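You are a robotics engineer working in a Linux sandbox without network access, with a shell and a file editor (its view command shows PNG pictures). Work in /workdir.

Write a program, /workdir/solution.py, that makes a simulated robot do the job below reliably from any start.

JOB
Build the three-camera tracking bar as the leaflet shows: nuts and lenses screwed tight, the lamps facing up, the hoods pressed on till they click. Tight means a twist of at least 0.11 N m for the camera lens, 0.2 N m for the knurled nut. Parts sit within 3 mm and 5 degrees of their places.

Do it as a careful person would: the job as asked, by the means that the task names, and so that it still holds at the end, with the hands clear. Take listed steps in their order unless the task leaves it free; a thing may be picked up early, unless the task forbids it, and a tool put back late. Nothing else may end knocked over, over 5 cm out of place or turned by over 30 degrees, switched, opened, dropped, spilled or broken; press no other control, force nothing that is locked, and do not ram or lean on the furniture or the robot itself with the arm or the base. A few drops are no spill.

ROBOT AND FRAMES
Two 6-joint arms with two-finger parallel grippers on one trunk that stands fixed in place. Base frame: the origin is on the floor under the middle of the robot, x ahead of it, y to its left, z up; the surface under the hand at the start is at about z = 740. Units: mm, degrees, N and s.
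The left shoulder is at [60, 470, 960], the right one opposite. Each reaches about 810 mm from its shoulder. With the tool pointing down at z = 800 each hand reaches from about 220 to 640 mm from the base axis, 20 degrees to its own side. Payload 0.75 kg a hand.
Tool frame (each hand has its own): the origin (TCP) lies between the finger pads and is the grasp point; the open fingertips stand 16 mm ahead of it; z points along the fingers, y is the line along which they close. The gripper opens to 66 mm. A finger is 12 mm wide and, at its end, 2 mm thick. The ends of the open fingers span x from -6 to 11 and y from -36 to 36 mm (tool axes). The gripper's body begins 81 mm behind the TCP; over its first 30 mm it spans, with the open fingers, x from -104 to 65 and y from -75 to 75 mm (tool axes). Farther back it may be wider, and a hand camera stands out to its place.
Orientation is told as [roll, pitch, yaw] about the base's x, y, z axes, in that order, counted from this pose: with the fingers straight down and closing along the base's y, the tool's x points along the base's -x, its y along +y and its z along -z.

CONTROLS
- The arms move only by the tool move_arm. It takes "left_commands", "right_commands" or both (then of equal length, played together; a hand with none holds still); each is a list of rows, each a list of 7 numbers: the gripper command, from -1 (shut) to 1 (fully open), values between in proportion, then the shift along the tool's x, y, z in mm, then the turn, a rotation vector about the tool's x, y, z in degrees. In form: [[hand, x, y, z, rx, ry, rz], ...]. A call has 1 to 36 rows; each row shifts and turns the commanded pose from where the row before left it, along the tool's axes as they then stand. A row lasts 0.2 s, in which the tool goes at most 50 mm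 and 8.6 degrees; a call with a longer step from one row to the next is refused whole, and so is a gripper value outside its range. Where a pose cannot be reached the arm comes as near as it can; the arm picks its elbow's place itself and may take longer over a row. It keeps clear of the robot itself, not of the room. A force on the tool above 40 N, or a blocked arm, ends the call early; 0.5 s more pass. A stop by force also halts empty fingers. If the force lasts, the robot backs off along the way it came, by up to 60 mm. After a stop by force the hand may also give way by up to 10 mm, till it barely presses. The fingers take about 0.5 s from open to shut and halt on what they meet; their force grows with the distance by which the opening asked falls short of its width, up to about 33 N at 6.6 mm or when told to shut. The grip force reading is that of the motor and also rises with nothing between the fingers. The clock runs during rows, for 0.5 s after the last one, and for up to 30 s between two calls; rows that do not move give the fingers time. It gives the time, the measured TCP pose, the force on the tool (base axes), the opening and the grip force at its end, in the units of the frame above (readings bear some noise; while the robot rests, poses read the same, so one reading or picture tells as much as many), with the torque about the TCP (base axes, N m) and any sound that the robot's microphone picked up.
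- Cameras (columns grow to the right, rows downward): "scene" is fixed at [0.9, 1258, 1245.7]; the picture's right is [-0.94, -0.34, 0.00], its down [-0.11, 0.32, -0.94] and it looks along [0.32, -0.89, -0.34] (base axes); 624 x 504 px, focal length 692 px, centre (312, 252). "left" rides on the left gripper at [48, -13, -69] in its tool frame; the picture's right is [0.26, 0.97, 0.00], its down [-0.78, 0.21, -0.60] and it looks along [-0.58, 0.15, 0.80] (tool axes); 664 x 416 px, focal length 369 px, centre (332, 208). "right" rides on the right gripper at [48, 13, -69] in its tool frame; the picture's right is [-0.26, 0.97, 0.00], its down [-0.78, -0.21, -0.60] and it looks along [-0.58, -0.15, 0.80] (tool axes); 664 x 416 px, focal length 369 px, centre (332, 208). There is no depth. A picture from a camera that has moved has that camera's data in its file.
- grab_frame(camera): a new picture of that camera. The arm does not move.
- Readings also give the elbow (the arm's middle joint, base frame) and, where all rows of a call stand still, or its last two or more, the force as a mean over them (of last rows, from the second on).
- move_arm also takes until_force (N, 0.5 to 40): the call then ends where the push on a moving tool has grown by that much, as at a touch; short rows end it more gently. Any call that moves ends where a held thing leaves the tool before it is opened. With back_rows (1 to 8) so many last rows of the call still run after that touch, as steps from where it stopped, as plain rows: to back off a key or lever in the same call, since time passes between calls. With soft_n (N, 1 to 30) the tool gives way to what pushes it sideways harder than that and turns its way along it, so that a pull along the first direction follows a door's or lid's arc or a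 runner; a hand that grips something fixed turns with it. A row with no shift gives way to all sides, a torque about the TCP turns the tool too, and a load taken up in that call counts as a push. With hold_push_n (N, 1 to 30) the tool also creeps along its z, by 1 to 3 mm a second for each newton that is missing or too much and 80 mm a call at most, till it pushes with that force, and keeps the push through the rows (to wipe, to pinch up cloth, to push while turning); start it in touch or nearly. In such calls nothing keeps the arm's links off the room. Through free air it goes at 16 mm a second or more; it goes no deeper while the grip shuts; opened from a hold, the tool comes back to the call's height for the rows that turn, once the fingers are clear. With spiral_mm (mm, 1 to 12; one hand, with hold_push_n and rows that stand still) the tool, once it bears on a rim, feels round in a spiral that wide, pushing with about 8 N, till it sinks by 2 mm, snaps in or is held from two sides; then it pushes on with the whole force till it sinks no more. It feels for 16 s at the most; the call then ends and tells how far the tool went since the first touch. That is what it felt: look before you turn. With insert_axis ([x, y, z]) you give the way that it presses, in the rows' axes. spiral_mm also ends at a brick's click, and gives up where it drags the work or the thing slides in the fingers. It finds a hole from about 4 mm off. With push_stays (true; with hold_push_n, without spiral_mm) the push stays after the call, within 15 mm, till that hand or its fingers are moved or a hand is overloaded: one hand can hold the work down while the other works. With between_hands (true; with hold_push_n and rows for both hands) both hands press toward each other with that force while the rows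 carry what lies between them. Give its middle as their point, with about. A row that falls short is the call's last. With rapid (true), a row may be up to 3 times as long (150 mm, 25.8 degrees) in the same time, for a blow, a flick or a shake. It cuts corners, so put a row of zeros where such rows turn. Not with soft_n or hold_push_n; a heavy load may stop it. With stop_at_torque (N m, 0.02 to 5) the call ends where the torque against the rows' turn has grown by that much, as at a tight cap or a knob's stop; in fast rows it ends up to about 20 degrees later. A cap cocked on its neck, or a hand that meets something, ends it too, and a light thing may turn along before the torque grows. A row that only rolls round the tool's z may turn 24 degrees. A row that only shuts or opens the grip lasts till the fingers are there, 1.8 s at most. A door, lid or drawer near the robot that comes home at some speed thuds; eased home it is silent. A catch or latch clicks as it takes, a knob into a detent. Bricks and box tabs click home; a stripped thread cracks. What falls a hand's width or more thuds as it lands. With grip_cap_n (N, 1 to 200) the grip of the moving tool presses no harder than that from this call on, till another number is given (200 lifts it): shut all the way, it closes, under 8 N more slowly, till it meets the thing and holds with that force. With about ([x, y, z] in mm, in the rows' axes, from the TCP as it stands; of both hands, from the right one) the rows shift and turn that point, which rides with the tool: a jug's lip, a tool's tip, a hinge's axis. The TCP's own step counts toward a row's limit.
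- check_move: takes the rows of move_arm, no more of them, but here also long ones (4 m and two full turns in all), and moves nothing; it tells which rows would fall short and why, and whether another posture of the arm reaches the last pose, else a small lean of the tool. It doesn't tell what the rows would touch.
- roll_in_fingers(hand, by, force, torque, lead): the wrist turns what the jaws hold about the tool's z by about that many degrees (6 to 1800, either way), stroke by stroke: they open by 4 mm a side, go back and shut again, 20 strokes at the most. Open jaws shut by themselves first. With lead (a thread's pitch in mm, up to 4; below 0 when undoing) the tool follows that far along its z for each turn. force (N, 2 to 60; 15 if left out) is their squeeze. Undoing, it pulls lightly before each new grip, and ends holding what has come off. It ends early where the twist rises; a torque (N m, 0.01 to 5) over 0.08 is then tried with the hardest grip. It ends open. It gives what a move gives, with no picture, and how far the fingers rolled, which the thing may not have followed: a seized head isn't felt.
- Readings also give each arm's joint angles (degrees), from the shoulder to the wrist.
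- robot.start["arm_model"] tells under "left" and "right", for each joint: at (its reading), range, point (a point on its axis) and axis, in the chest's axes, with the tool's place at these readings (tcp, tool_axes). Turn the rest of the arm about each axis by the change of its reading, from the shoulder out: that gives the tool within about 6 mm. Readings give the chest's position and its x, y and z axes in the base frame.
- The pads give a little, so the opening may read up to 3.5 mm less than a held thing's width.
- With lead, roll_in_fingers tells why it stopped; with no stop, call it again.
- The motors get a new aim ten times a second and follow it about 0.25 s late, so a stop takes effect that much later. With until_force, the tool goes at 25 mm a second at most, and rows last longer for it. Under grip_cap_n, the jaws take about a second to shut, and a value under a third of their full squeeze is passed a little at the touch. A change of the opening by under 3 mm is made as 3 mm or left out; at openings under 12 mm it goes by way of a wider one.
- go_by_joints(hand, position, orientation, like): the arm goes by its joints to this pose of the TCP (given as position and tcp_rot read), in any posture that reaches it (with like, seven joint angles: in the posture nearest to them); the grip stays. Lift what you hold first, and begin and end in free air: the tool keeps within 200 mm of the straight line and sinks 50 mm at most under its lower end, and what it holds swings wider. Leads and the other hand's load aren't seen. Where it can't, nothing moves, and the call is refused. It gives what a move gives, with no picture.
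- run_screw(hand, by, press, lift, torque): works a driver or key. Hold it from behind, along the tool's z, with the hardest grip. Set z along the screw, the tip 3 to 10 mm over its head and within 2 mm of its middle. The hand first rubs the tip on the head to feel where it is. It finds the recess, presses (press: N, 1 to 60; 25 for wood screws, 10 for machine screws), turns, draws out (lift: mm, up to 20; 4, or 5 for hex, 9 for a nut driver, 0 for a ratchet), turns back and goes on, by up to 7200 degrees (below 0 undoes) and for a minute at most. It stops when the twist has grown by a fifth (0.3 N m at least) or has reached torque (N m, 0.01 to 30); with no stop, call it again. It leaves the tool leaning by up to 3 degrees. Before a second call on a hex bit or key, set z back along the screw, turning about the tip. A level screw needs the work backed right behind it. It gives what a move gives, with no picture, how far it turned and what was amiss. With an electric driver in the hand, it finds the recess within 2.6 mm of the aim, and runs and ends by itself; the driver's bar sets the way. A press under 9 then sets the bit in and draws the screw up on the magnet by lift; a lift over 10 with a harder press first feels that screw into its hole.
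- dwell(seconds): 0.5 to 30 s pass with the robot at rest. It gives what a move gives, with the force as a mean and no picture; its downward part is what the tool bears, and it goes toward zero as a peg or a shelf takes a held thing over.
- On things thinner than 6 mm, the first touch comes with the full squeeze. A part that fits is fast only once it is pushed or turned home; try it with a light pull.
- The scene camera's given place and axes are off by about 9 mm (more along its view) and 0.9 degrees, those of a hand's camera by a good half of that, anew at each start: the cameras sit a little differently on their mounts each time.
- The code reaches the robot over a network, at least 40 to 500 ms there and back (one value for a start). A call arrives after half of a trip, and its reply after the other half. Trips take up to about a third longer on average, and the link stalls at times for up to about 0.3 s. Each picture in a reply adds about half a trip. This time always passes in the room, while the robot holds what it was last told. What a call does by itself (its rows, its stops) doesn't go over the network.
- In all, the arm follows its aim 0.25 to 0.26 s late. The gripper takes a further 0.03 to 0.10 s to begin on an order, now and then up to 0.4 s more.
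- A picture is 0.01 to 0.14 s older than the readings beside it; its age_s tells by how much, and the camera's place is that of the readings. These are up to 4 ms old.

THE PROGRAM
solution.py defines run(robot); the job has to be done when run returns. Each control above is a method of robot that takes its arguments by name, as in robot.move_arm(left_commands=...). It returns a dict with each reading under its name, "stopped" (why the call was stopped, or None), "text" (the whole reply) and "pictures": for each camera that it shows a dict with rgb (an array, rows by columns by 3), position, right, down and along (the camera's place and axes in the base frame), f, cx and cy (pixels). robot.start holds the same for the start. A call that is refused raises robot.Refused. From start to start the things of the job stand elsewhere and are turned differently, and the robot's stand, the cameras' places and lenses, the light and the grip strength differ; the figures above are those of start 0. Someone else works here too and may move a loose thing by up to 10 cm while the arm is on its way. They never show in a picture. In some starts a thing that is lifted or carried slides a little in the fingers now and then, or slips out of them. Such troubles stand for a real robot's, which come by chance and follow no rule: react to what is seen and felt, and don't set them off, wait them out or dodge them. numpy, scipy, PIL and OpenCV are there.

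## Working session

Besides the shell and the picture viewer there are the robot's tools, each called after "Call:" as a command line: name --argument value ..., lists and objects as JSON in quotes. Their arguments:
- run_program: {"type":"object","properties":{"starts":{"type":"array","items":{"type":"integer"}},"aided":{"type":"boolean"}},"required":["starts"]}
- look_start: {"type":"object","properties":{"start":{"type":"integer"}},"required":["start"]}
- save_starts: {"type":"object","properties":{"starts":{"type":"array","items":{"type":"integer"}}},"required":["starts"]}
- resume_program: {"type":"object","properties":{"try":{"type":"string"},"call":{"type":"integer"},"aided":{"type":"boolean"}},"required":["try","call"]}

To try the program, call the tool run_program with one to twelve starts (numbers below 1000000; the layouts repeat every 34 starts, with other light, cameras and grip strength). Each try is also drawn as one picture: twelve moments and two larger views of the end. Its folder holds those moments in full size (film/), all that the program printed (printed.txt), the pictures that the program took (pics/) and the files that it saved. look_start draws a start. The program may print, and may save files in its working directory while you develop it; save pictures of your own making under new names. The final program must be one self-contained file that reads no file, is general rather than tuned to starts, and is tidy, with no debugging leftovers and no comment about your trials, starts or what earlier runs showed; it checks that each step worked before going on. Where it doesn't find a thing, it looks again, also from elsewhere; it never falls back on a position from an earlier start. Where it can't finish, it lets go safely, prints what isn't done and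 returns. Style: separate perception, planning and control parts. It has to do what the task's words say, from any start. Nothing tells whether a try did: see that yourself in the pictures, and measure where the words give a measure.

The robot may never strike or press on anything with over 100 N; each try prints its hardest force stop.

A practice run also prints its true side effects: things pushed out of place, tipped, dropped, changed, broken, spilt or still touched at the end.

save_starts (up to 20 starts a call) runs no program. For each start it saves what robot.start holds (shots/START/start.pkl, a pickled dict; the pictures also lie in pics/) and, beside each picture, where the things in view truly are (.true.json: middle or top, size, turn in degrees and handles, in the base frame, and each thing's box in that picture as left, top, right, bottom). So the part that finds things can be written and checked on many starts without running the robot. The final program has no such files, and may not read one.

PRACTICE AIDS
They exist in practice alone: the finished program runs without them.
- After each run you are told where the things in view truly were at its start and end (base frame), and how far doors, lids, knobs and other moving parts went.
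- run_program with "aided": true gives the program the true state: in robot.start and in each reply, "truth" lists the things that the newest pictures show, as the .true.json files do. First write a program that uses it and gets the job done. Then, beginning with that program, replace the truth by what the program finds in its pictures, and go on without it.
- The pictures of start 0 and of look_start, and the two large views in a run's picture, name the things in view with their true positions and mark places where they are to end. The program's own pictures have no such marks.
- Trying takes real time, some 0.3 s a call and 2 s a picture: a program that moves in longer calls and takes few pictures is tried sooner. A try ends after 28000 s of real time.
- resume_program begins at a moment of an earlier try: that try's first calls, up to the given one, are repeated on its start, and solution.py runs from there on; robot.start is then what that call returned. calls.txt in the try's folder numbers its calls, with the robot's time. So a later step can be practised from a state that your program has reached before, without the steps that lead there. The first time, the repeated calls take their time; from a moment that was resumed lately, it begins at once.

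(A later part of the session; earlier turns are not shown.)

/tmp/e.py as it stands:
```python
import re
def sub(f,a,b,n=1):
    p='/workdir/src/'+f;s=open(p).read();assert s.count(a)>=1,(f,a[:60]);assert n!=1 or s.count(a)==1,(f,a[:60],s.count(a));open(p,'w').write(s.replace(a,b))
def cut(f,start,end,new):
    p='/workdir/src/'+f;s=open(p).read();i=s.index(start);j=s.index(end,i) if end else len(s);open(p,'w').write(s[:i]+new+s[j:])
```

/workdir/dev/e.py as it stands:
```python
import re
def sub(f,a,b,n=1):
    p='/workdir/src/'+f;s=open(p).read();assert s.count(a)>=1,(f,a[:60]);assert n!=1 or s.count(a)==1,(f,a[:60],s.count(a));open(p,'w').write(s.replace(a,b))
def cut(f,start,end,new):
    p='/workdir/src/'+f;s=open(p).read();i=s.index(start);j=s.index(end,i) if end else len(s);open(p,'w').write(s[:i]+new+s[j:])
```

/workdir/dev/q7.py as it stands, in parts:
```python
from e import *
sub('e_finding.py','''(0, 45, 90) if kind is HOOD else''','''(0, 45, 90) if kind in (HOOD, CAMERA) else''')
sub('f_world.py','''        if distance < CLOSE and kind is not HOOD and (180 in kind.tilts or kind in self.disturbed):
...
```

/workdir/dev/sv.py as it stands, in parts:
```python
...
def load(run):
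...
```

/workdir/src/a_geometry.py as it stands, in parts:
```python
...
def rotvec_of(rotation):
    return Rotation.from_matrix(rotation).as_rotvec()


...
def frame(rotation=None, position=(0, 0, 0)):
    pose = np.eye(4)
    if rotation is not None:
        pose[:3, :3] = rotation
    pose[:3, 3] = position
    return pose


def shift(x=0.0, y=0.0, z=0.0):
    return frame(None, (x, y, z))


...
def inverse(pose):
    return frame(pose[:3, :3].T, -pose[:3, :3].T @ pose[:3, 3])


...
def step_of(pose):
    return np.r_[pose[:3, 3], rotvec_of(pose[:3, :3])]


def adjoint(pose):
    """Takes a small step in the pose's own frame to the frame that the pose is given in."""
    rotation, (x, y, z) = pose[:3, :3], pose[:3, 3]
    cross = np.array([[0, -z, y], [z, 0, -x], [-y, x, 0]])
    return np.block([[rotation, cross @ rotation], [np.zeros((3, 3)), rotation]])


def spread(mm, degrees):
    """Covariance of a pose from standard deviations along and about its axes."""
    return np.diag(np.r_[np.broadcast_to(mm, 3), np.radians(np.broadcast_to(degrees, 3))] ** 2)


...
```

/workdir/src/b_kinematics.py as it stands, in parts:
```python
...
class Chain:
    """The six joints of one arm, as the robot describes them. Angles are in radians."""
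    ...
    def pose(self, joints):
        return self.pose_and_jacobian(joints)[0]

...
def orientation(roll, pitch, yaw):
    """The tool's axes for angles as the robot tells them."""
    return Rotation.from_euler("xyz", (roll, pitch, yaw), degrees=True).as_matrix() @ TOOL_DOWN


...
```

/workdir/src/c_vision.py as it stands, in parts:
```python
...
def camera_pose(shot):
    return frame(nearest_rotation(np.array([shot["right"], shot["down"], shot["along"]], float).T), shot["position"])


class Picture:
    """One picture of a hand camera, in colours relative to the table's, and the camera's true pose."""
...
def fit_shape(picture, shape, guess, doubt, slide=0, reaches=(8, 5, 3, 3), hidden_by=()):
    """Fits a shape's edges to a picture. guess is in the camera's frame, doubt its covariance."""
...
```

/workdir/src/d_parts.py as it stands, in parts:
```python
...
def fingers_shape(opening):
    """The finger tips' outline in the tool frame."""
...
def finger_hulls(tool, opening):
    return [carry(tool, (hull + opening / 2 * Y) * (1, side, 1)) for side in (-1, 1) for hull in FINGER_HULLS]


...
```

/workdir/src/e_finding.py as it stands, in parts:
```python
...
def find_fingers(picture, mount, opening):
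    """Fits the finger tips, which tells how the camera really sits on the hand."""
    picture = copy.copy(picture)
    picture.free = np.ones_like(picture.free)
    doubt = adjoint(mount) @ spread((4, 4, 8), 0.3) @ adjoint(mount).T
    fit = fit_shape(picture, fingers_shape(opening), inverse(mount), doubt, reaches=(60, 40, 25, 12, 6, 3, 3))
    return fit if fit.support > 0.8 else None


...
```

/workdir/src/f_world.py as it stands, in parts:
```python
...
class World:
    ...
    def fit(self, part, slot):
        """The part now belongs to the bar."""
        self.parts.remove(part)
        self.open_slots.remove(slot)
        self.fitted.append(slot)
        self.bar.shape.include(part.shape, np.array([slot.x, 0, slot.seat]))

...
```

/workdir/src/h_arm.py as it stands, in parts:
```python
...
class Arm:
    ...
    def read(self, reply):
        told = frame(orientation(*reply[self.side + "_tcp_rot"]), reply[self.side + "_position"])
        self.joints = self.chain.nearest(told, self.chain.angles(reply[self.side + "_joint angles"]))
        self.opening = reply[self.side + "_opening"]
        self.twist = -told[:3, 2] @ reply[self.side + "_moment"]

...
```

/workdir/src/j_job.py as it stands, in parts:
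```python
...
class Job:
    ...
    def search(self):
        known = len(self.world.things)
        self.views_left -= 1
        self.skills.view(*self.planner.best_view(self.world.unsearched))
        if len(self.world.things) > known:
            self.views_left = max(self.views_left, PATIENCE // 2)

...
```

View /workdir/view/m.png

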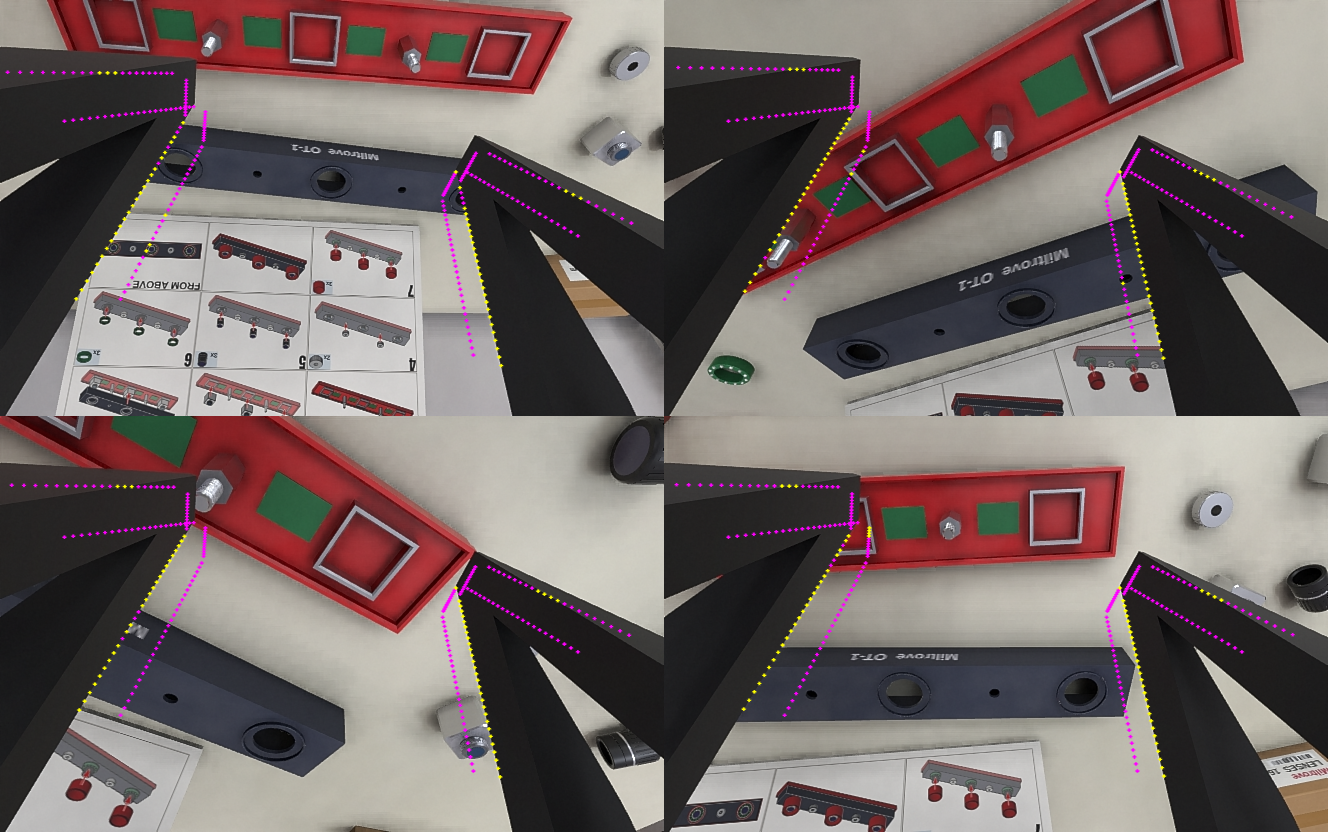

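```bash
cd /workdir/dev && cat > r3.py <<'E'
from lab import *
import re
run=sys.argv[1];S=pickle.load(open('/workdir/shots/'+run.split('start')[1]+'/start.pkl','rb'))
ch=Chain(S['arm_model']['left'],frame(np.transpose(S['chest axes']),S['chest position']))
tool=frame(orientation(*S['left_tcp_rot']),S['left_position']);m=inverse(tool)@camera_pose(S['pictures']['left']);print(m[:3,3],np.round(np.degrees(rotvec_of(m[:3,:3])),2).tolist())
L={int(l.split()[0]):np.radians([float(x) for x in re.search(r'q \[(.*?)\]',l).group(1).split()]) for l in open(f'/workdir/runs/{run}/joints.txt')}
for n in (3,5,7,9,11):
    s,_=pickle.load(open(f'/workdir/runs/{run}/looks/s{n}.pkl','rb'));m=inverse(ch.pose(L[n-1]))@camera_pose(s);print(n,m[:3,3],np.round(np.degrees(rotvec_of(m[:3,:3])),2).tolist())
E
python r3.py 041_start217; sed -n 1,93p ../src/b_kinematics.py | grep -n "def \|class " ; python - <<'E'
import pickle
S=pickle.load(open('/workdir/shots/217/start.pkl','rb'));print(S['text'][:1500]);print({k:v for k,v in S['pictures']['left'].items() if k!='rgb'})
E
```

```text
[ 49.1 -12.4 -68.1] [-31.18, -23.93, 72.48]
3 [ 49.7 -12.6 -68.1] [-31.19, -23.92, 72.47]
5 [ 49.3 -13.4 -68. ] [-31.16, -23.92, 72.5]
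7 [ 49.1 -11.9 -67.7] [-31.2, -23.89, 72.51]
9 [ 49.2 -12.5 -67.7] [-31.16, -23.98, 72.49]
11 [ 50.  -13.4 -68.7] [-31.15, -23.94, 72.49]
9:class Chain:
12:    def __init__(self, model, chest):
22:    def handedness(self):
26:    def angles(self, readings):
29:    def pose_and_jacobian(self, joints):
39:    def pose(self, joints):
42:    def nearest(self, pose, joints):
55:    def stretch(self, pose):
59:    def posture(self, pose):
82:    def allows(self, joints, margin=np.radians([9, 2.5, 5, 9, 9, 9])):
86:def orientation(roll, pitch, yaw):
91:def hand_axes(yaw, lean=0.0):
t: 0.0
left_position: [398.6, 299.8, 994.7]
left_tcp_rot: [0.5, 1.0, -0.2]
left_ft_force: [0.1, 0.2, -0.3]
left_moment: [0.02, 0.04, -0.02]
left_opening: 66.0
left_finger_force: 0.1
left_joint angles: [26.7, 5.6, 0.0, 95.6, 0.0, 80.0, 26.4]
left_elbow: [139.0, 430.2, 1253.0]
right_position: [277.6, -79.7, 1070.6]
right_tcp_rot: [-1.1, 0.6, 0.2]
right_ft_force: [0.7, -0.4, -0.6]
right_moment: [-0.02, -0.02, 0.03]
right_opening: 66.0
right_finger_force: 0.0
right_joint angles: [60.9, 19.2, 0.0, 61.9, 0.0, 100.2, 60.5]
right_elbow: [134.8, -335.1, 1224.0]
chest position: [-0.1, 0.0, 960.0]
chest axes: [[1.0, -0.0004, 0.0], [0.0004, 1.0, 0.0], [0.0, 0.0, 1.0]]
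{'position': array([ 350.6,  287. , 1063.5]), 'right': array([-0.2521,  0.9677,  0.0139]), 'down': array([0.7871, 0.1966, 0.5847]), 'along': array([ 0.563 ,  0.1583, -0.8112]), 'f': 368.8, 'cx': 332.0, 'cy': 208.0, 'age_s': 0.11}
```

```bash
cd /workdir/dev && cat > r4.py <<'E'
from e import *
sub('e_finding.py','''    fit = fit_shape(picture, fingers_shape(opening), inverse(mount), doubt, reaches=(60, 40, 25, 12, 6, 3, 3))
    return fit if fit.support > 0.8 else None
''','''    shape, tries = fingers_shape(opening), itertools.product((0, -7, 7), (0, -7, 7), (0, -13, 13))
    fits = [fit_shape(picture, shape, inverse(mount @ shift(*by)), doubt, reaches=(60, 40, 25, 12, 6, 3, 3)) for by in tries]
    return max((fit for fit in fits if fit.support > 0.8 and fit.count > 80), key=lambda fit: round(fit.support, 1), default=None)
''')
E
cp ../src/e_finding.py /tmp/e_old.py; python r4.py; cat > r5.py <<'E'
from lab import *
import e_finding
D=[]
for d in sorted(glob.glob('/workdir/shots/*'),key=lambda d:int(d.split('/')[-1])):
    S=pickle.load(open(d+'/start.pkl','rb'))
    for side in ('left','right'):
        s=S['pictures'][side];tool=frame(orientation(*S[side+'_tcp_rot']),S[side+'_position']);mount=inverse(tool)@camera_pose(s)
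        pic=Picture(s,camera_pose(s),finger_hulls(tool,S[side+'_opening']));t0=time.time()
        f=find_fingers(pic,mount,S[side+'_opening']);dt=time.time()-t0
        pic.free[:]=True;doubt = adjoint(mount) @ spread((4, 4, 8), 0.3) @ adjoint(mount).T
        o=fit_shape(pic, fingers_shape(66), inverse(mount), doubt, reaches=(60, 40, 25, 12, 6, 3, 3))
        dd=f and np.linalg.norm(inverse(f.pose)[:3,3]-inverse(o.pose)[:3,3])
        if f is None or dd>.15 or f.support<.85: print(d[15:],side,f and (round(f.support,2),f.count,step_of(inverse(mount)@inverse(f.pose))[:3]),'old',round(o.support,2),dd and round(dd,2))
print(dt)
E
python r5.py
```

```text
1 left (0.92, np.float64(124.0), array([ 0.2, -2.9, -0.7])) old 0.92 0.16
1 right (0.94, np.float64(124.0), array([ 6.3, -0.1,  8.7])) old 0.94 0.15
2 left (0.96, np.float64(124.0), array([-0.8, -3.8, -8.3])) old 0.97 0.19
2 right (0.94, np.float64(124.0), array([-2.4, -0.1,  1.9])) old 0.94 0.16
4 left (0.9, np.float64(124.0), array([  0.9,   6. , -16.9])) old 0.9 0.18
4 right (0.98, np.float64(124.0), array([-1.6, -2. ,  5.4])) old 0.98 0.15
7 left (0.9, np.float64(124.0), array([-2.2,  0.4,  4.5])) old 0.9 0.15
7 right (0.96, np.float64(124.0), array([ 2.9, -1.2, -2.3])) old 0.96 0.15
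13 left (0.84, np.float64(124.0), array([-4.2,  1.6, -2.9])) old 0.84 0.0
14 left (0.98, np.float64(124.0), array([-2.2,  1.5, -0.9])) old 0.98 0.16
14 right (0.98, np.float64(124.0), array([ 0.1, -7.6, -9.4])) old 0.98 0.17
16 left (0.95, np.float64(124.0), array([ 3.1, -4.5,  6. ])) old 0.95 0.15
16 right (0.98, np.float64(124.0), array([ 5.1,  0.9, -2.5])) old 0.98 0.17
17 left (0.93, np.float64(124.0), array([ 0.7, -5. , -2.1])) old 0.93 0.16
17 right (0.95, np.float64(124.0), array([-2.9,  4.4,  0.7])) old 0.95 0.17
18 right (0.99, np.float64(124.0), array([-2.1,  1.7, -1.7])) old 0.99 0.16
20 left (0.93, np.float64(124.0), array([-0.4,  2.5,  4.9])) old 0.94 0.15
21 left (0.98, np.float64(124.0), array([-1.1, -0.9, -0.3])) old 0.98 0.16
21 right (0.93, np.float64(124.0), array([-4.6,  0. ,  3.8])) old 0.94 0.15
22 left (0.9, np.float64(124.0), array([ 4.5,  0.7, -9. ])) old 0.9 0.18
22 right (0.93, np.float64(124.0), array([ 1.1, -2.1, -9.4])) old 0.93 0.18
31 left (0.94, np.float64(124.0), array([-0.1, -0.3,  1.9])) old 0.94 0.16
31 right (0.93, np.float64(124.0), array([ 4.5, -2.1,  0.7])) old 0.93 0.16
32 right (0.97, np.float64(124.0), array([ 0.4, -4.8, -8.7])) old 0.97 0.17
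33 left (0.97, np.float64(124.0), array([ 0.1,  3.1, -8.5])) old 0.97 0.17
33 right (0.98, np.float64(124.0), array([ 0.2, -3.8,  4.8])) old 0.98 0.15
34 right (0.97, np.float64(124.0), array([-0.8, -2.1, -3. ])) old 0.97 0.16
217 left (0.8, np.float64(124.0), array([-0.8,  7.1,  9. ])) old 0.75 0.02
301 left (0.97, np.float64(124.0), array([ 2.1,  0.5, -1.6])) old 0.97 0.16
301 right (0.99, np.float64(124.0), array([ 1.7, -1.8,  4. ])) old 0.99 0.16
302 left (0.98, np.float64(124.0), array([-1.1,  2.7, -4.3])) old 0.98 0.17
302 right (1.0, np.float64(124.0), array([-5.6,  0.8,  3.8])) old 1.0 0.16
303 left (0.9, np.float64(124.0), array([-1. ,  5.6,  4.5])) old 0.89 0.15
303 right (0.94, np.float64(124.0), array([-3. ,  0.4, -1.6])) old 0.94 0.16
305 left (0.93, np.float64(124.0), array([ 4.7, -3.3, -1.9])) old 0.93 0.16
305 right (0.92, np.float64(124.0), array([ 1.3, -0.6, -1.4])) old 0.92 0.17
306 left (0.88, np.float64(124.0), array([-3.3,  4.3, -8.1])) old 0.88 0.17
306 right (0.97, np.float64(124.0), array([ 0. , -1.2, -2.8])) old 0.97 0.16
313 left (0.96, np.float64(124.0), array([ 3. , -2.7, -1. ])) old 0.96 0.16
313 right (0.96, np.float64(124.0), array([ 0.6, -2.9,  7.6])) old 0.96 0.15
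314 left (0.88, np.float64(124.0), array([ 0.1, -7.9,  2.7])) old 0.75 6.39
314 right (0.95, np.float64(124.0), array([ 1.5, -3.6,  6.1])) old 0.95 0.15
315 left (0.95, np.float64(124.0), array([ 4.4, -2.6,  2.2])) old 0.95 0.15
316 left (0.95, np.float64(124.0), array([ 4.1,  1.9, -8.8])) old 0.96 0.18
0.2828083038330078
```

```bash
cd /workdir && grep -n "step hood" runs/041_start226/out.txt | head -20; awk '/step lamp ring x3/{f=1} f' runs/041_start226/out.txt | grep -v 'settle' | grep -A75 "step hood x2" | head -5 >/dev/null; awk '/step hood x1/{f=1} f' runs/041_start226/out.txt | cut -c1-210 | head -70
```

```text
522:== call 925 t 1690 real 2277 step hood x3 missing []
531:== call 941 t 1721 real 2313 step hood x3 missing []
552:== call 972 t 1775 real 2393 step hood x3 missing []
564:== call 987 t 1798 real 2431 step hood x2 missing []
585:== call 1020 t 1853 real 2518 step hood x2 missing []
597:== call 1032 t 1872 real 2546 step hood x1 missing []
618:== call 1062 t 1924 real 2632 step hood x1 missing []
631:== call 1077 t 1949 real 2676 step hood x1 missing []
644:== call 1093 t 1976 real 2723 step hood x1 missing []
657:== call 1110 t 2003 real 2764 step hood x1 missing []
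670:== call 1127 t 2031 real 2807 step hood x1 missing []
683:== call 1143 t 2058 real 2860 step hood x1 missing []
696:== call 1157 t 2081 real 2912 step hood x1 missing []
== call 1032 t 1872 real 2546 step hood x1 missing []
  MOVE right hood [ 496.1 -450.6  757.1] lean 0 twist 0 yaw 0 -> ('slot', 0.0) [427.9 -55.7 803.9] yaw -0
    look 1034 r hood s0.00 [ 497.7 -452.1  757.4] y0.1 t0.3 |T [501.0, -448.0, 758.0] y-77.0 t0
      settle 0 calls [ 0.9  0.2 -0.5]
      sink True [-395.9  -77.4   32.6] F [0.  0.6 1.7]
    taken open 53.3 off [-0.7  0.3  0.9] F [-0.9  0.7  5.5]
    look 1039 r chassis s0.94 [426.7 -56.1 747.7] y89.8 t0.1 |T [430.0, -51.0, 770.0] y-90.0 t0 ; hood s0.96 [428.7 -58.5 845.8] y0.6 t0.7 |T [432.0, -54.0, 845.0] y-77.0 t1
         rel [-2.7 -1.8 88.2] tilt 0.6 yaw 0.00 T [-3. -2.] 87.0 held [ 4.2  0.1 30.4] open 53.3
      settle 5 calls [-1.2 -0.9 -3.4]
    look 1045 r chassis s0.95 [427.1 -55.8 748. ] y89.7 t0.4 |T [430.0, -51.0, 770.0] y-90.0 t0 ; hood s0.97 [425.4 -56.8 815.4] y0.2 t0.7 |T [428.0, -52.0, 814.0] y-77.0 t0
         rel [-1.2  2.2 57.5] tilt 0.3 yaw 0.00 T [-1.  2.] 56.0 held [ 4.2  0.1 30.3] open 53.3
      settle 5 calls [-0.1 -0.8 -0.8]
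    look 1051 r chassis s0.99 [427.2 -55.9 747.6] y89.7 t0.2 |T [430.0, -51.0, 770.0] y-90.0 t0 ; hood s0.96 [427.5 -56.5 817.9] y0.2 t0.6 |T [430.0, -52.0, 817.0] y-77.0 t0
         rel [-0.8  0.  60.4] tilt 0.4 yaw 0.00 T [-1. -0.] 59.0 held [ 4.2  0.1 30.4] open 53.3
      sink True [-0.8  0.  60.4] [-0.4  0.9 60.2] [-2.1  1.9 56.1] [-2.   1.8 51.9] [-1.9  1.9 48.4] F [1.3 2.  6. ]
      sink True [-1.9  1.9 48.4] [-1.4  1.4 48.2] F [ 3.4  3.5 10.2]
      press 4 [-1.4  1.4 48.2] -> [-1.6  1.5 48.3] F [2.2 2.9 4.9]
    look 1058 r chassis s0.95 [427.1 -56.1 747.3] y89.6 t0.4 |T [430.0, -51.0, 770.0] y-90.0 t0 ; hood s0.96 [426.  -57.6 805.6] y0.2 t0.9 |T [429.0, -53.0, 805.0] y-77.0 t0
         rel [-1.6  1.5 48.3] tilt 0.6 yaw -0.00 T [-2.  1.] 47.0 held [ 4.2  0.1 30.3] open 53.3
    look 1062 r chassis s0.99 [426.9 -56.  747.7] y89.8 t0.1 |T [430.0, -51.0, 770.0] y-90.0 t0 ; hood s0.00 [423.5 -59.4 805.2] y0.4 t0.4 |T [427.0, -55.0, 804.0] y-77.0 t4
         rel [-3.4  3.4 47.6] tilt 0.4 yaw 0.00 T [-4.  3.] 43.0
== call 1062 t 1924 real 2632 step hood x1 missing []
  FASTEN hood 0.0
    look 1064 r chassis s0.97 [427.1 -56.7 748. ] y89.8 t0.1 |T [430.0, -51.0, 770.0] y-90.0 t0 ; hood s0.00 [423.9 -60.5 805.5] y0.4 t0.3 |T [427.0, -55.0, 804.0] y-77.0 t4
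         rel [-3.8  3.3 47.6] tilt 0.5 yaw -0.00 T [-4.  3.] 43.0
      settle 3 calls [-1.1  0.3 -0.3]
      settle 0 calls [ 0.3  0.4 -1.3]
      close [-0.9  0.7 73.2] -> [-0.4  0.3 73. ] 52.9
      press 8 [-0.4  0.3 73. ] -> [-0.5 -0.  72.7] F [ 3.1  3.6 15.3]
      press 15 [-0.5 -0.  72.7] -> [-0.2 -0.1 72.4] F [ 6.6  6.8 23.8]
      press 21 [-0.2 -0.1 72.4] -> [-0.2 -0.  69.3] F [ 0.4  2.3 25.9]
      press 27 [-0.2 -0.  69.3] -> [-1.6  1.8 60.4] F [ 6.   6.2 30. ]
      !! 1074 [] stopped in row 5 (right hand): the force on the tool passed its limit at 44 N (the readings are from
  SETBACK <run_path>.Setback: stopped in row 5 (right hand): the force on the tool passed its limit at 44 N (the readings are from after the stop); the commanded pose is now the measured one
== call 1077 t 1949 real 2676 step hood x1 missing []
  FASTEN hood 0.0
    look 1079 r chassis s0.98 [427.2 -56.8 748. ] y89.8 t0.1 |T [430.0, -51.0, 770.0] y-90.0 t0 ; hood s0.00 [423.7 -60.  805.3] y0.4 t0.3 |T [427.0, -54.0, 804.0] y-76.0 t4
         rel [-3.3  3.5 47.4] tilt 0.4 yaw -0.00 T [-3.  3.] 43.0
      settle 1 calls [0.5 0.3 1.2]
      settle 3 calls [-1.5 -1.3 -2.8]
      close [-2.1  2.7 71.7] -> [-1.8  1.9 75.2] 52.9
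      press 8 [-1.8  1.9 75.2] -> [-2.4  2.5 73. ] F [0.  0.7 7.8]
      press 15 [-2.4  2.5 73. ] -> [-2.6  2.4 72.2] F [-0.6 -2.2 18. ]
      press 21 [-2.6  2.4 72.2] -> [-2.8  2.3 70.9] F [ 3.8  4.  24.1]
      press 27 [-2.8  2.3 70.9] -> [-4.2  4.1 60.6] F [ 7.7  7.5 26.3]
      press 32 [-4.2  4.1 60.6] -> [-4.1  4.1 60.3] F [ 5.8  5.4 38.6]
  SETBACK <run_path>.Setback: the hood did not click
== call 1093 t 1976 real 2723 step hood x1 missing []
  FASTEN hood 0.0
    look 1095 r chassis s0.98 [426.9 -56.9 748.2] y89.7 t0.1 |T [430.0, -52.0, 770.0] y-90.0 t0 ; hood s0.00 [423.5 -60.7 805.6] y0.3 t0.4 |T [427.0, -55.0, 804.0] y-76.0 t4
         rel [-3.8  3.3 47.5] tilt 0.5 yaw -0.00 T [-3.  3.] 43.0
      settle 2 calls [-0.1 -0.9  0.6]
      settle 3 calls [ 0.4 -0.3 -0.1]
      close [-1.6  0.7 74.2] -> [-1.2  0.3 74.8] 52.9
      press 8 [-1.2  0.3 74.8] -> [-0.8  0.3 73.8] F [ 6.2  5.4 12.9]
      press 15 [-0.8  0.3 73.8] -> [-0.7  0.3 73.7] F [ 4.7  4.8 20.8]
      press 21 [-0.7  0.3 73.7] -> [-0.8  0.3 73.5] F [-4.7 -5.1 24.8]
      press 27 [-0.8  0.3 73.5] -> [-0.7  0.4 72.2] F [ 2.9  4.  31.4]
      press 32 [-0.7  0.4 72.2] -> [-2.7  2.7 60.3] F [ 9.8 11.1 33.3]
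  SETBACK <run_path>.Setback: the hood did not click
== call 1110 t 2003 real 2764 step hood x1 missing []
  FASTEN hood 0.0
    look 1112 r chassis s0.97 [427.2 -57.  748. ] y89.8 t0.1 |T [430.0, -52.0, 770.0] y-90.0 t0 ; hood s0.00 [425.3 -59.4 805.3] y0.3 t0.3 |T [428.0, -54.0, 804.0] y-75.0 t3
         rel [-2.3  1.8 47.3] tilt 0.4 yaw 0.00 T [-2.  2.] 44.0
      settle 2 calls [-0.3 -0.4  0.6]
      settle 3 calls [ 0.   1.6 -1.3]
      close [ 1.7 -0.5 73.2] -> [ 1.  -0.5 74.6] 53.3
      press 8 [ 1.  -0.5 74.6] -> [-0.1  0.6 73. ] F [-5.8 -5.6 10.7]
      press 15 [-0.1  0.6 73. ] -> [-0.6  0.7 72.2] F [-3.3 -2.7 18.8]
      press 21 [-0.6  0.7 72.2] -> [-0.6  0.7 72. ] F [-5.7 -4.5 24.7]
```

```bash
cd /workdir/dev && cat > r6.py <<'E'
import re,glob,sys,numpy as np
rows=[]
for f in sorted(sum([glob.glob(f'/workdir/runs/{r}_*/out.txt') for r in sys.argv[1:]],[])):
    t=open(f).read()
    for m in re.finditer(r'FASTEN hood (\S+)\n(.*?)(?=\n==|\Z)',t,re.S):
        b=m.group(2);r=re.search(r'rel \[(.*?)\] tilt (\S+) yaw \S+ T \[(.*?)\] (\S+)',b)
        if not r: continue
        x=float(m.group(1));e=np.array(r.group(1).split(),float)-(x,0,0);T=np.array(r.group(3).split(),float)-(x,0)
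        tt=re.search(r'hood.*?\|T \[.*?, (\d+)\.0\] y\S+ t(\d+)',b)
        pre=re.findall(r'rel \[(.*?)\] tilt \S+ yaw \S+ T \[.*?\] \S+ held',t[:m.start()])[-1];p=np.array(pre.split(),float)-(x,0,0)
        pr=re.findall(r'press (\d+) \[.*?(\S+) ?\] -> \[.*?(\S+) ?\]',b)
        ok='snap' in b
        rows.append((np.hypot(*e[:2]),f"{f[14:17]}_{f.split('start')[1][:-8]} x{x:.0f} seen {np.hypot(*e[:2]):.1f} z{e[2]:.1f} true {np.hypot(*T):.1f} z{tt.group(1)} t{tt.group(2)} | held {np.hypot(*p[:2]):.1f} z{p[2]:.1f} | {'click' if ok else 'NO'} at {pr[-1][0] if pr else None} sunk {float(pr[0][1])-float(pr[-1][2]) if pr else 0:.1f}",ok,pr))
rows.sort(key=lambda r:-r[0])
for r in rows[:26]: print(r[1])
print(len(rows),'seen pct',np.percentile([r[0] for r in rows if r[2]],[50,80,95]).round(1))
import collections;print(collections.Counter(r[3][-1][0] for r in rows if r[2] and r[3]))
print('sunk when clicked',np.percentile([float(r[3][0][1])-float(r[3][-1][2]) for r in rows if r[2] and r[3]],[5,50,90,100]).round(1))
print('sunk before the clicking press',np.percentile([float(r[3][0][1])-float(r[3][-1][1]) for r in rows if r[2] and r[3]],[5,50,90,100]).round(1))
E
python r6.py 034 035 041
```

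```text
041_226 x0 seen 5.0 z47.6 true 5.0 z804 t4 | held 2.2 z48.3 | NO at 27 sunk 12.6
041_226 x0 seen 5.0 z47.5 true 4.2 z804 t4 | held 2.2 z48.3 | NO at 32 sunk 14.5
041_226 x0 seen 5.0 z47.4 true 5.0 z804 t4 | held 2.2 z48.3 | NO at 27 sunk 12.4
041_226 x0 seen 4.9 z47.1 true 4.2 z804 t4 | held 2.2 z48.3 | NO at 27 sunk 13.6
041_222 x0 seen 4.9 z47.5 true 4.9 z804 t4 | held 3.5 z47.5 | NO at None sunk 0.0
041_226 x0 seen 4.8 z47.4 true 4.2 z804 t4 | held 2.2 z48.3 | NO at 32 sunk 14.9
041_226 x0 seen 4.8 z47.2 true 4.2 z804 t4 | held 2.2 z48.3 | NO at 27 sunk 12.5
041_222 x0 seen 3.3 z46.9 true 4.9 z804 t4 | held 3.5 z47.5 | NO at 27 sunk 11.6
041_222 x0 seen 2.9 z47.1 true 4.4 z804 t4 | held 3.5 z47.5 | NO at 27 sunk 10.6
041_226 x0 seen 2.9 z47.3 true 2.8 z804 t3 | held 2.2 z48.3 | NO at 32 sunk 13.8
041_225 x0 seen 2.8 z45.3 true 3.6 z804 t2 | held 2.4 z47.7 | click at 27 sunk 9.6
041_225 x0 seen 2.6 z45.6 true 3.6 z804 t4 | held 2.4 z47.7 | NO at 32 sunk 5.4
041_222 x0 seen 2.4 z47.5 true 3.6 z804 t2 | held 3.5 z47.5 | click at 32 sunk 16.1
041_225 x160 seen 2.1 z47.6 true 1.8 z804 t3 | held 1.2 z47.9 | click at 15 sunk 2.3
035_77 x-160 seen 2.0 z48.0 true 2.0 z804 t2 | held 1.4 z47.2 | click at 15 sunk 2.5
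041_220 x-160 seen 1.8 z46.0 true 3.0 z803 t0 | held 1.0 z45.0 | click at 21 sunk 1.6
041_220 x0 seen 1.7 z47.7 true 1.3 z803 t0 | held 0.9 z46.1 | click at 15 sunk 1.7
035_76 x0 seen 1.6 z46.6 true 1.0 z803 t0 | held 1.2 z46.2 | click at 21 sunk 2.5
034_64 x-160 seen 1.6 z46.9 true 2.7 z803 t0 | held 0.7 z45.8 | click at 15 sunk 1.0
041_218 x0 seen 1.6 z47.4 true 1.0 z803 t0 | held 0.5 z46.4 | click at 15 sunk 1.5
034_45 x0 seen 1.6 z46.9 true 1.0 z803 t0 | held 0.9 z46.4 | click at 15 sunk 2.8
034_64 x160 seen 1.5 z47.2 true 0.2 z803 t0 | held 1.4 z46.0 | click at 15 sunk 1.4
041_219 x-160 seen 1.5 z46.5 true 2.9 z803 t0 | held 1.3 z46.8 | click at 15 sunk 1.6
034_48 x-160 seen 1.4 z47.4 true 3.5 z803 t0 | held 0.9 z46.0 | click at 21 sunk 1.7
034_64 x0 seen 1.4 z47.8 true 1.0 z803 t0 | held 0.4 z45.6 | NO at None sunk 0.0
034_64 x0 seen 1.3 z47.1 true 1.0 z803 t0 | held 0.4 z45.6 | click at 21 sunk 3.4
101 seen pct [0.8 1.2 1.8]
Counter({'15': 59, '21': 24, '27': 1, '32': 1})
sunk when clicked [ 1.   1.6  3.4 16.1]
sunk before the clicking press [0.1 0.4 1.5 4.4]
```

```bash
cd /workdir && grep -B22 -A3 'force on the tool' runs/041_start222/out.txt | grep -v settle | cut -c1-200 | head -64
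```

```text
         rel [-2.7  2.2 47.5] tilt 0.1 yaw 0.00 T [-3.1  2.9] 46.0 held [12.2  0.2 31.8] open 53.4
    look 1092 r chassis s0.86 [433.4  40.  745.9] y89.0 t0.5 |T [439.0, 36.0, 770.0] y-92.0 t0 ; hood s0.00 [430.8  36.1 803.3] y13.7 t0.3 |T [436.0, 32.0, 804.0] y30.0 t4
         rel [-3.9  2.9 47.5] tilt 0.5 yaw -0.00 T [-4.1  2.9] 43.0
== call 1092 t 2024 real 2848 step hood x2 missing []
  FASTEN hood 0.0
    look 1095 l chassis s0.93 [432.4  41.3 746.9] y89.1 t0.5 |T [439.0, 36.0, 770.0] y-92.0 t0 ; hood(stale) s0.00 [429.7  37.1 804.3] y13.8 t0.6 |T [436.0, 32.0, 804.0] y30.0 t4
         rel [-3.9  2.9 47.5] tilt 0.5 yaw -0.00 T [-4.   2.9] 43.0
  SETBACK <run_path>.Setback: the hood is not seen where it should be
== call 1095 t 2033 real 2857 step hood x2 missing ['hood']
    + new hood s0.00 [429.7  36.2 803.9] y89.0 t0.2 |T [436.0, 32.0, 804.0] y30.0 t4
    look 1097 l 
== call 1097 t 2038 real 2863 step hood x2 missing []
  FASTEN hood 0.0
    look 1099 l chassis s0.93 [432.3  41.5 747.2] y89.1 t0.6 |T [439.0, 36.0, 770.0] y-92.0 t0 ; hood s0.00 [430.1  37.7 804. ] y89.0 t4.2 |T [436.0, 32.0, 804.0] y30.0 t4
         rel [-2.3  2.4 46.9] tilt 3.9 yaw -0.00 T [-4.   2.9] 43.0
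      close [-5.1  1.3 73.9] -> [-5.9 -0.3 74.4] 53.4
      press 8 [-5.9 -0.3 74.4] -> [-6.  -0.1 73.6] F [-7.8  8.6  9.4]
      press 15 [-6.  -0.1 73.6] -> [-6.3 -0.2 73.4] F [ 6.3 -7.  19.6]
      press 21 [-6.3 -0.2 73.4] -> [-6.3 -0.1 73.1] F [-4.2  4.  26.5]
      press 27 [-6.3 -0.1 73.1] -> [-4.7  0.8 62.8] F [-0.7  0.9 24.9]
      !! 1110 [] stopped in row 5 (left hand): the force on the tool passed its limit at 42 N (the readings are from 
  SETBACK <run_path>.Setback: stopped in row 5 (left hand): the force on the tool passed its limit at 42 N (the readings are from after the stop); the commanded pose is now the measured one
== call 1113 t 2066 real 2918 step hood x2 missing []
  FASTEN hood 0.0
    look 1115 l chassis s0.94 [432.8  41.3 747. ] y89.1 t0.5 |T [439.0, 36.0, 770.0] y-92.0 t0 ; hood s0.00 [431.2  37.5 804. ] y89.0 t4.1 |T [437.0, 32.0, 804.0] y30.0 t4
         rel [-2.3  1.8 47.1] tilt 3.9 yaw 0.00 T [-4.   1.9] 43.0
      close [-3.6  1.2 69.9] -> [-3.1  1.5 70.9] 53.4
      press 8 [-3.1  1.5 70.9] -> [-3.4  1.9 69.8] F [  9.3 -11.   11.8]
      press 15 [-3.4  1.9 69.8] -> [-3.4  2.  69.5] F [ 3.7 -3.3 20.2]
      press 21 [-3.4  2.  69.5] -> [-2.3  2.9 64.7] F [ 10.7 -13.3  21.7]
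      press 27 [-2.3  2.9 64.7] -> [-1.5  3.4 60.3] F [ 12.4 -15.1  31.7]
      !! 1129 [] stopped in row 3 (left hand): the force on the tool passed its limit at 40 N (the readings are from 
  SETBACK <run_path>.Setback: stopped in row 3 (left hand): the force on the tool passed its limit at 40 N (the readings are from after the stop); the commanded pose is now the measured one
== call 1132 t 2097 real 2973 step hood x2 missing []
  FASTEN hood 0.0
    look 1134 l chassis s0.96 [432.7  41.4 746.6] y89.2 t0.4 |T [439.0, 36.0, 770.0] y-92.0 t0 ; hood s0.00 [430.8  39.4 804. ] y89.1 t2.9 |T [437.0, 33.0, 804.0] y30.0 t2
```

```bash
cd /workdir && grep -E '^10(4[6-9]|5[0-7]) ' runs/041_start226/joints.txt | cut -c1-200; grep -B12 'look 1092 r' runs/041_start222/out.txt | grep -v 'look 10[0-7]' | cut -c1-200;  grep -E '^10(7[8-9]|8[0-7]) ' runs/041_start222/joints.txt | cut -c1-200; grep -B14 -m1 'held.*\[ *[-0-9. ]*47.7\]\|47.7\] tilt.*held' runs/041_start225/out.txt | tail -8 | cut -c1-200
```

```text
1046 r insert.align.settle              n4 q [47.2  49.36 55.85  3.77 73.9  50.17] lead [-0.38  0.78 -0.57 -0.17  0.09 -0.04] p [430.2 -55.6 831.8] F [-5.8 -4.9  1. ] o 53.3
1047 r insert.align.settle              n4 q [47.09 49.54 55.05  3.75 74.38 50.09] lead [-0.21  0.44  0.44 -0.28 -0.69  0.32] p [432.3 -55.1 834.1] F [-10.4  -9.5   0.6] o 53.3
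1048 r insert.align.settle              n4 q [47.06 49.57 55.19  3.8  74.   50.14] lead [-0.19  0.42  0.22  0.08  0.63  0.09] p [432.8 -54.7 833.1] F [-0.7  0.8  0.9] o 53.3
1049 r insert.align.settle              n4 q [47.06 49.58 55.36  3.82 73.96 50.12] lead [-0.18  0.4   0.05  0.12  0.44 -0.12] p [432.3 -55.2 832.1] F [2.8 4.3 0.5] o 53.3
1050 r insert.align.settle              n4 q [47.06 49.57 55.58  3.78 74.1  50.13] lead [-0.19  0.41 -0.17  0.17  0.09 -0.14] p [431.3 -56.4 831.1] F [ 2.   2.1 -0.1] o 53.3
1052 r lower.sink.ease_to               n3 q [47.05 49.6  55.62  4.01 74.09 50.06] lead [-0.01  1.   -0.17 -0.   -0.21  0.1 ] p [430.7 -56.1 830.6] F [-1.5 -2.3  2.8] o 53.3
1053 r lower.sink.ease_to               n3 q [47.02 49.77 56.1   3.98 73.8  50.01] lead [ 0.03  1.13 -0.26 -0.16 -0.03  0.16] p [429.8 -57.6 826.5] F [0.1 1.  2.4] o 53.3
1054 r lower.sink.ease_to               n3 q [47.05 50.02 56.44  3.92 73.14 50.01] lead [-0.03  1.19 -0.06 -0.02 -0.14  0.12] p [429.8 -57.6 822.4] F [0.9 0.3 3.8] o 53.3
1055 r lower.sink.ease_to               n3 q [47.06 50.31 56.59  3.93 72.7  49.99] lead [-0.01  1.16  0.17 -0.11 -0.35  0.2 ] p [429.8 -57.5 818.9] F [1.3 2.  6. ] o 53.3
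1056 r lower.sink.ease_to               n5 q [47.06 50.34 56.57  3.91 72.56 49.99] lead [-0.    1.43  0.33 -0.11 -0.62  0.21] p [430.2 -57.  818.6] F [ 3.4  3.5 10.2] o 53.3
1057 r lower.press.ease_to              n5 q [47.03 50.21 56.81  3.98 72.36 50.04] lead [ 0.03  1.37  0.46 -0.08  0.17 -0.04] p [430.  -57.2 818.7] F [2.2 2.9 4.9] o 53.3
      sink True [-245.    90.2   34.3] F [ 2.1  2.1 -4.1]
    taken open 53.9 off [-0.2  0.4 -0.3] F [4.2 4.4 0.5]
         rel [-2.   0.2 85. ] tilt 1.7 yaw -0.00 T [-1.  1.] 83.0 held [12.1  0.2 32. ] open 53.4
      settle 4 calls [ 0.5 -0.  -1.8]
    look 1083 r chassis s0.88 [432.5  39.6 747.7] y88.8 t0.4 |T [439.0, 36.0, 770.0] y-92.0 t0 ; hood s0.98 [433.3  39.6 816.1] y12.7 t0.3 |T [438.0, 36.0, 816.0] y29.0 t1
         rel [ 0.4 -0.6 58.5] tilt 0.2 yaw -0.00 T [-0.  1.] 58.0 held [12.2  0.1 31.9] open 53.4
      sink True [ 0.4 -0.6 58.5] [-0.6  2.  54.5] [-0.7  0.4 53.6] [-2.2  1.9 47.1] F [-0.2 -0.4  4.3]
      sink True [-2.2  1.9 47.1] F [-0.2 -0.4  4.3]
      press 4 [-2.2  1.9 47.1] -> [-2.4  1.9 47.1] F [6.6 7.9 8.3]
    look 1088 r chassis s0.87 [432.8  39.2 747. ] y88.7 t0.5 |T [439.0, 36.0, 770.0] y-92.0 t0 ; hood s1.00 [430.9  36.6 804.4] y13.1 t0.4 |T [436.0, 33.0, 805.0] y29.0 t1
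         rel [-2.7  2.2 47.5] tilt 0.1 yaw 0.00 T [-3.1  2.9] 46.0 held [12.2  0.2 31.8] open 53.4
    look 1092 r chassis s0.86 [433.4  40.  745.9] y89.0 t0.5 |T [439.0, 36.0, 770.0] y-92.0 t0 ; hood s0.00 [430.8  36.1 803.3] y13.7 t0.3 |T [436.0, 32.0, 804.0] y30.0 t4
1079 r insert.align.settle              n8 q [53.18 52.55 52.62 -1.74 56.7  12.37] lead [ 0.39 -0.38  0.66 -0.44 -0.37  0.73] p [431.6  38.6 828.3] F [3.7 4.2 1.1] o 53.4
1080 r insert.align.settle              n5 q [53.38 52.6  53.72 -2.55 55.38 13.42] lead [ 0.21 -1.48  0.08  0.3   0.19 -0.25] p [431.1  38.  822.7] F [ 9.2 12.7 -2.1] o 53.4
1081 r insert.align.settle              n6 q [53.23 51.79 53.59 -2.4  55.35 13.5 ] lead [-0.27 -0.66 -0.35  0.2   0.08 -0.38] p [433.6  39.4 832.3] F [ 2.9  4.2 -4. ] o 53.4
1082 r insert.align.settle              n4 q [53.24 51.81 53.52 -2.24 55.26 13.5 ] lead [-0.28 -0.64 -0.28  0.17 -0.03 -0.43] p [433.4  40.2 832.6] F [ 5.4  8.  -2.9] o 53.4
1084 r lower.sink.ease_to               n3 q [53.23 51.62 54.57 -1.81 54.64 13.  ] lead [-0.05  0.91 -0.74 -0.15  0.46 -0.04] p [431.   38.8 828.9] F [5.  6.  0.4] o 53.4
1085 r lower.sink.ease_to               n3 q [53.2  51.6  54.89 -2.2  54.01 13.01] lead [ 0.02  1.2  -0.14 -0.11  0.14  0.33] p [432.4  38.6 827.9] F [0.6 0.8 2.4] o 53.4
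1086 r lower.sink.ease_to               n3 q [53.22 51.93 55.43 -2.11 53.53 13.02] lead [-0.01  1.14 -0.17  0.04  0.37  0.32] p [431.   37.4 821.5] F [-0.2 -0.4  4.3] o 53.4
1087 r lower.press.ease_to              n5 q [53.23 51.7  55.95 -2.22 53.06 13.19] lead [-0.01  1.55  0.27  0.16  0.73 -0.17] p [430.9  37.1 821.4] F [6.6 7.9 8.3] o 53.4
      settle 2 calls [-0.   0.7 -0.1]
    look 1091 r chassis s0.96 [434.9 -37.2 747.3] y95.6 t0.1 |T [435.0, -37.0, 770.0] y-84.0 t0 ; hood s0.98 [435.6 -36.4 817.6] y0.4 t0.5 |T [436.0, -36.0, 817.0] y-122.0 t1
         rel [ 0.5 -0.7 60.5] tilt 0.4 yaw 0.00 T [ 0.9 -1.1] 59.0 held [ 6.1  0.1 28.8] open 53.1
      sink True [ 0.5 -0.7 60.5] [ 0.3 -0.3 55.6] [ 0.5  0.1 52.6] [ 1.6 -1.4 48.8] F [-5.  -5.1  1.3]
      sink True [ 1.6 -1.4 48.8] [ 1.7 -1.1 48. ] [ 1.8 -1.4 48. ] [ 1.9 -1.4 47.9] [ 1.9 -1.6 47.8] F [ 3.3  3.6 11.1]
      press 4 [ 1.9 -1.6 47.8] -> [ 1.8 -1.6 47.7] F [-1.8 -1.  10.1]
    look 1100 r chassis s0.91 [435.4 -37.4 747.2] y95.6 t0.4 |T [435.0, -37.0, 770.0] y-84.0 t0 ; hood s0.98 [436.9 -34.9 804.8] y0.6 t1.2 |T [437.0, -35.0, 805.0] y-122.0 t1
         rel [ 2.1 -1.2 47.7] tilt 0.9 yaw 0.00 T [ 1.8 -2.2] 46.0 held [ 6.2  0.1 28.7] open 53.1
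```

```bash
cd /workdir/dev && cat > r7.py <<'E'
import re,glob,sys,numpy as np
rows=[]
K=sys.argv[1]
for f in sorted(sum([glob.glob(f'/workdir/runs/{r}_*/out.txt') for r in sys.argv[2:]],[])):
    t=open(f).read()
    for m in re.finditer(r"MOVE \w+ [a-z ]*"+K+r" [^\n]*\('slot', (\S+)\)(.*?)(?=\n==|\Z)",t,re.S):
        x=float(m.group(1));b=m.group(2)
        pr=re.findall(r'press 4 \[(.*?)\] -> \[(.*?)\]',b);rel=re.findall(r'rel \[(.*?)\] tilt (\S+) yaw \S+ T \[(.*?)\] (\S+)( held)?',b)
        T=re.findall(K+r'.{0,80}?\|T \[[^\]]*?, (\d+)\.0\] y\S+ t(\d+)',b)
        if not pr or len(rel)<2 or rel[-1][4]: continue
        p=np.array(pr[-1][1].split(),float)-(x,0,0);h=np.array(rel[-2][0].split(),float)-(x,0,0);a=np.array(rel[-1][0].split(),float)-(x,0,0)
        rows.append((int(T[-1][1]),np.hypot(*p[:2]),np.hypot(*h[:2]),f"{f[14:17]}_{f.split('start')[1][:-8]} x{x:.0f} reading {np.hypot(*p[:2]):.1f} z{p[2]:.1f} seen {np.hypot(*h[:2]):.1f} z{h[2]:.1f} | after {np.hypot(*a[:2]):.1f} z{a[2]:.1f} t{rel[-1][1]} true z{T[-1][0]} t{T[-1][1]}"))
for r in sorted(rows,key=lambda r:-r[0]):
    if r[0]>1: print(r[3])
g=[r for r in rows if r[0]<=1];print(len(rows),len(g),'good: reading',np.percentile([r[1] for r in g],[50,75,90,100]).round(1),'seen',np.percentile([r[2] for r in g],[50,75,90,100]).round(1))
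E
python r7.py ring 034 035 041; python r7.py hood 034 035 041
```

```text
034_51 x0 reading 0.6 z47.0 seen 0.6 z47.1 | after 0.7 z46.1 t0.7 true z791 t5
041_221 x0 reading 2.1 z47.0 seen 1.7 z47.3 | after 1.1 z47.0 t5.4 true z791 t5
041_226 x0 reading 1.2 z46.5 seen 1.2 z47.1 | after 1.1 z46.3 t5.4 true z791 t5
034_39 x160 reading 0.5 z47.3 seen 0.5 z47.5 | after 0.5 z47.2 t0.7 true z791 t4
034_50 x-160 reading 1.4 z46.9 seen 1.3 z48.1 | after 0.3 z46.0 t0.5 true z791 t4
035_70 x160 reading 0.9 z47.0 seen 0.5 z46.8 | after 0.3 z47.3 t0.8 true z791 t4
035_78 x-160 reading 0.8 z45.9 seen 1.7 z47.1 | after 0.9 z46.0 t0.3 true z791 t4
81 74 good: reading [0.7 1.  1.3 1.9] seen [0.6 0.9 1.1 2.7]
035_81 x160 reading 1.0 z46.4 seen 1.0 z46.2 | after 0.6 z46.8 t0.9 true z803 t180
041_222 x0 reading 3.1 z47.1 seen 3.5 z47.5 | after 4.9 z47.5 t0.5 true z804 t4
041_225 x0 reading 2.4 z47.7 seen 2.4 z47.7 | after 2.8 z48.1 t0.6 true z804 t4
041_226 x0 reading 2.2 z48.3 seen 2.2 z48.3 | after 4.8 z47.6 t0.4 true z804 t4
034_39 x0 reading 1.1 z47.7 seen 0.6 z48.1 | after 0.4 z49.4 t0.9 true z804 t3
041_225 x160 reading 1.4 z48.1 seen 1.2 z47.9 | after 2.4 z47.8 t0.4 true z804 t3
034_39 x0 reading 2.5 z48.0 seen 2.6 z48.0 | after 3.4 z47.2 t0.7 true z804 t2
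035_77 x-160 reading 2.7 z47.1 seen 1.4 z47.2 | after 2.6 z47.9 t0.3 true z804 t2
89 81 good: reading [0.7 1.1 1.3 2.1] seen [0.7 0.9 1.2 2.4]
```

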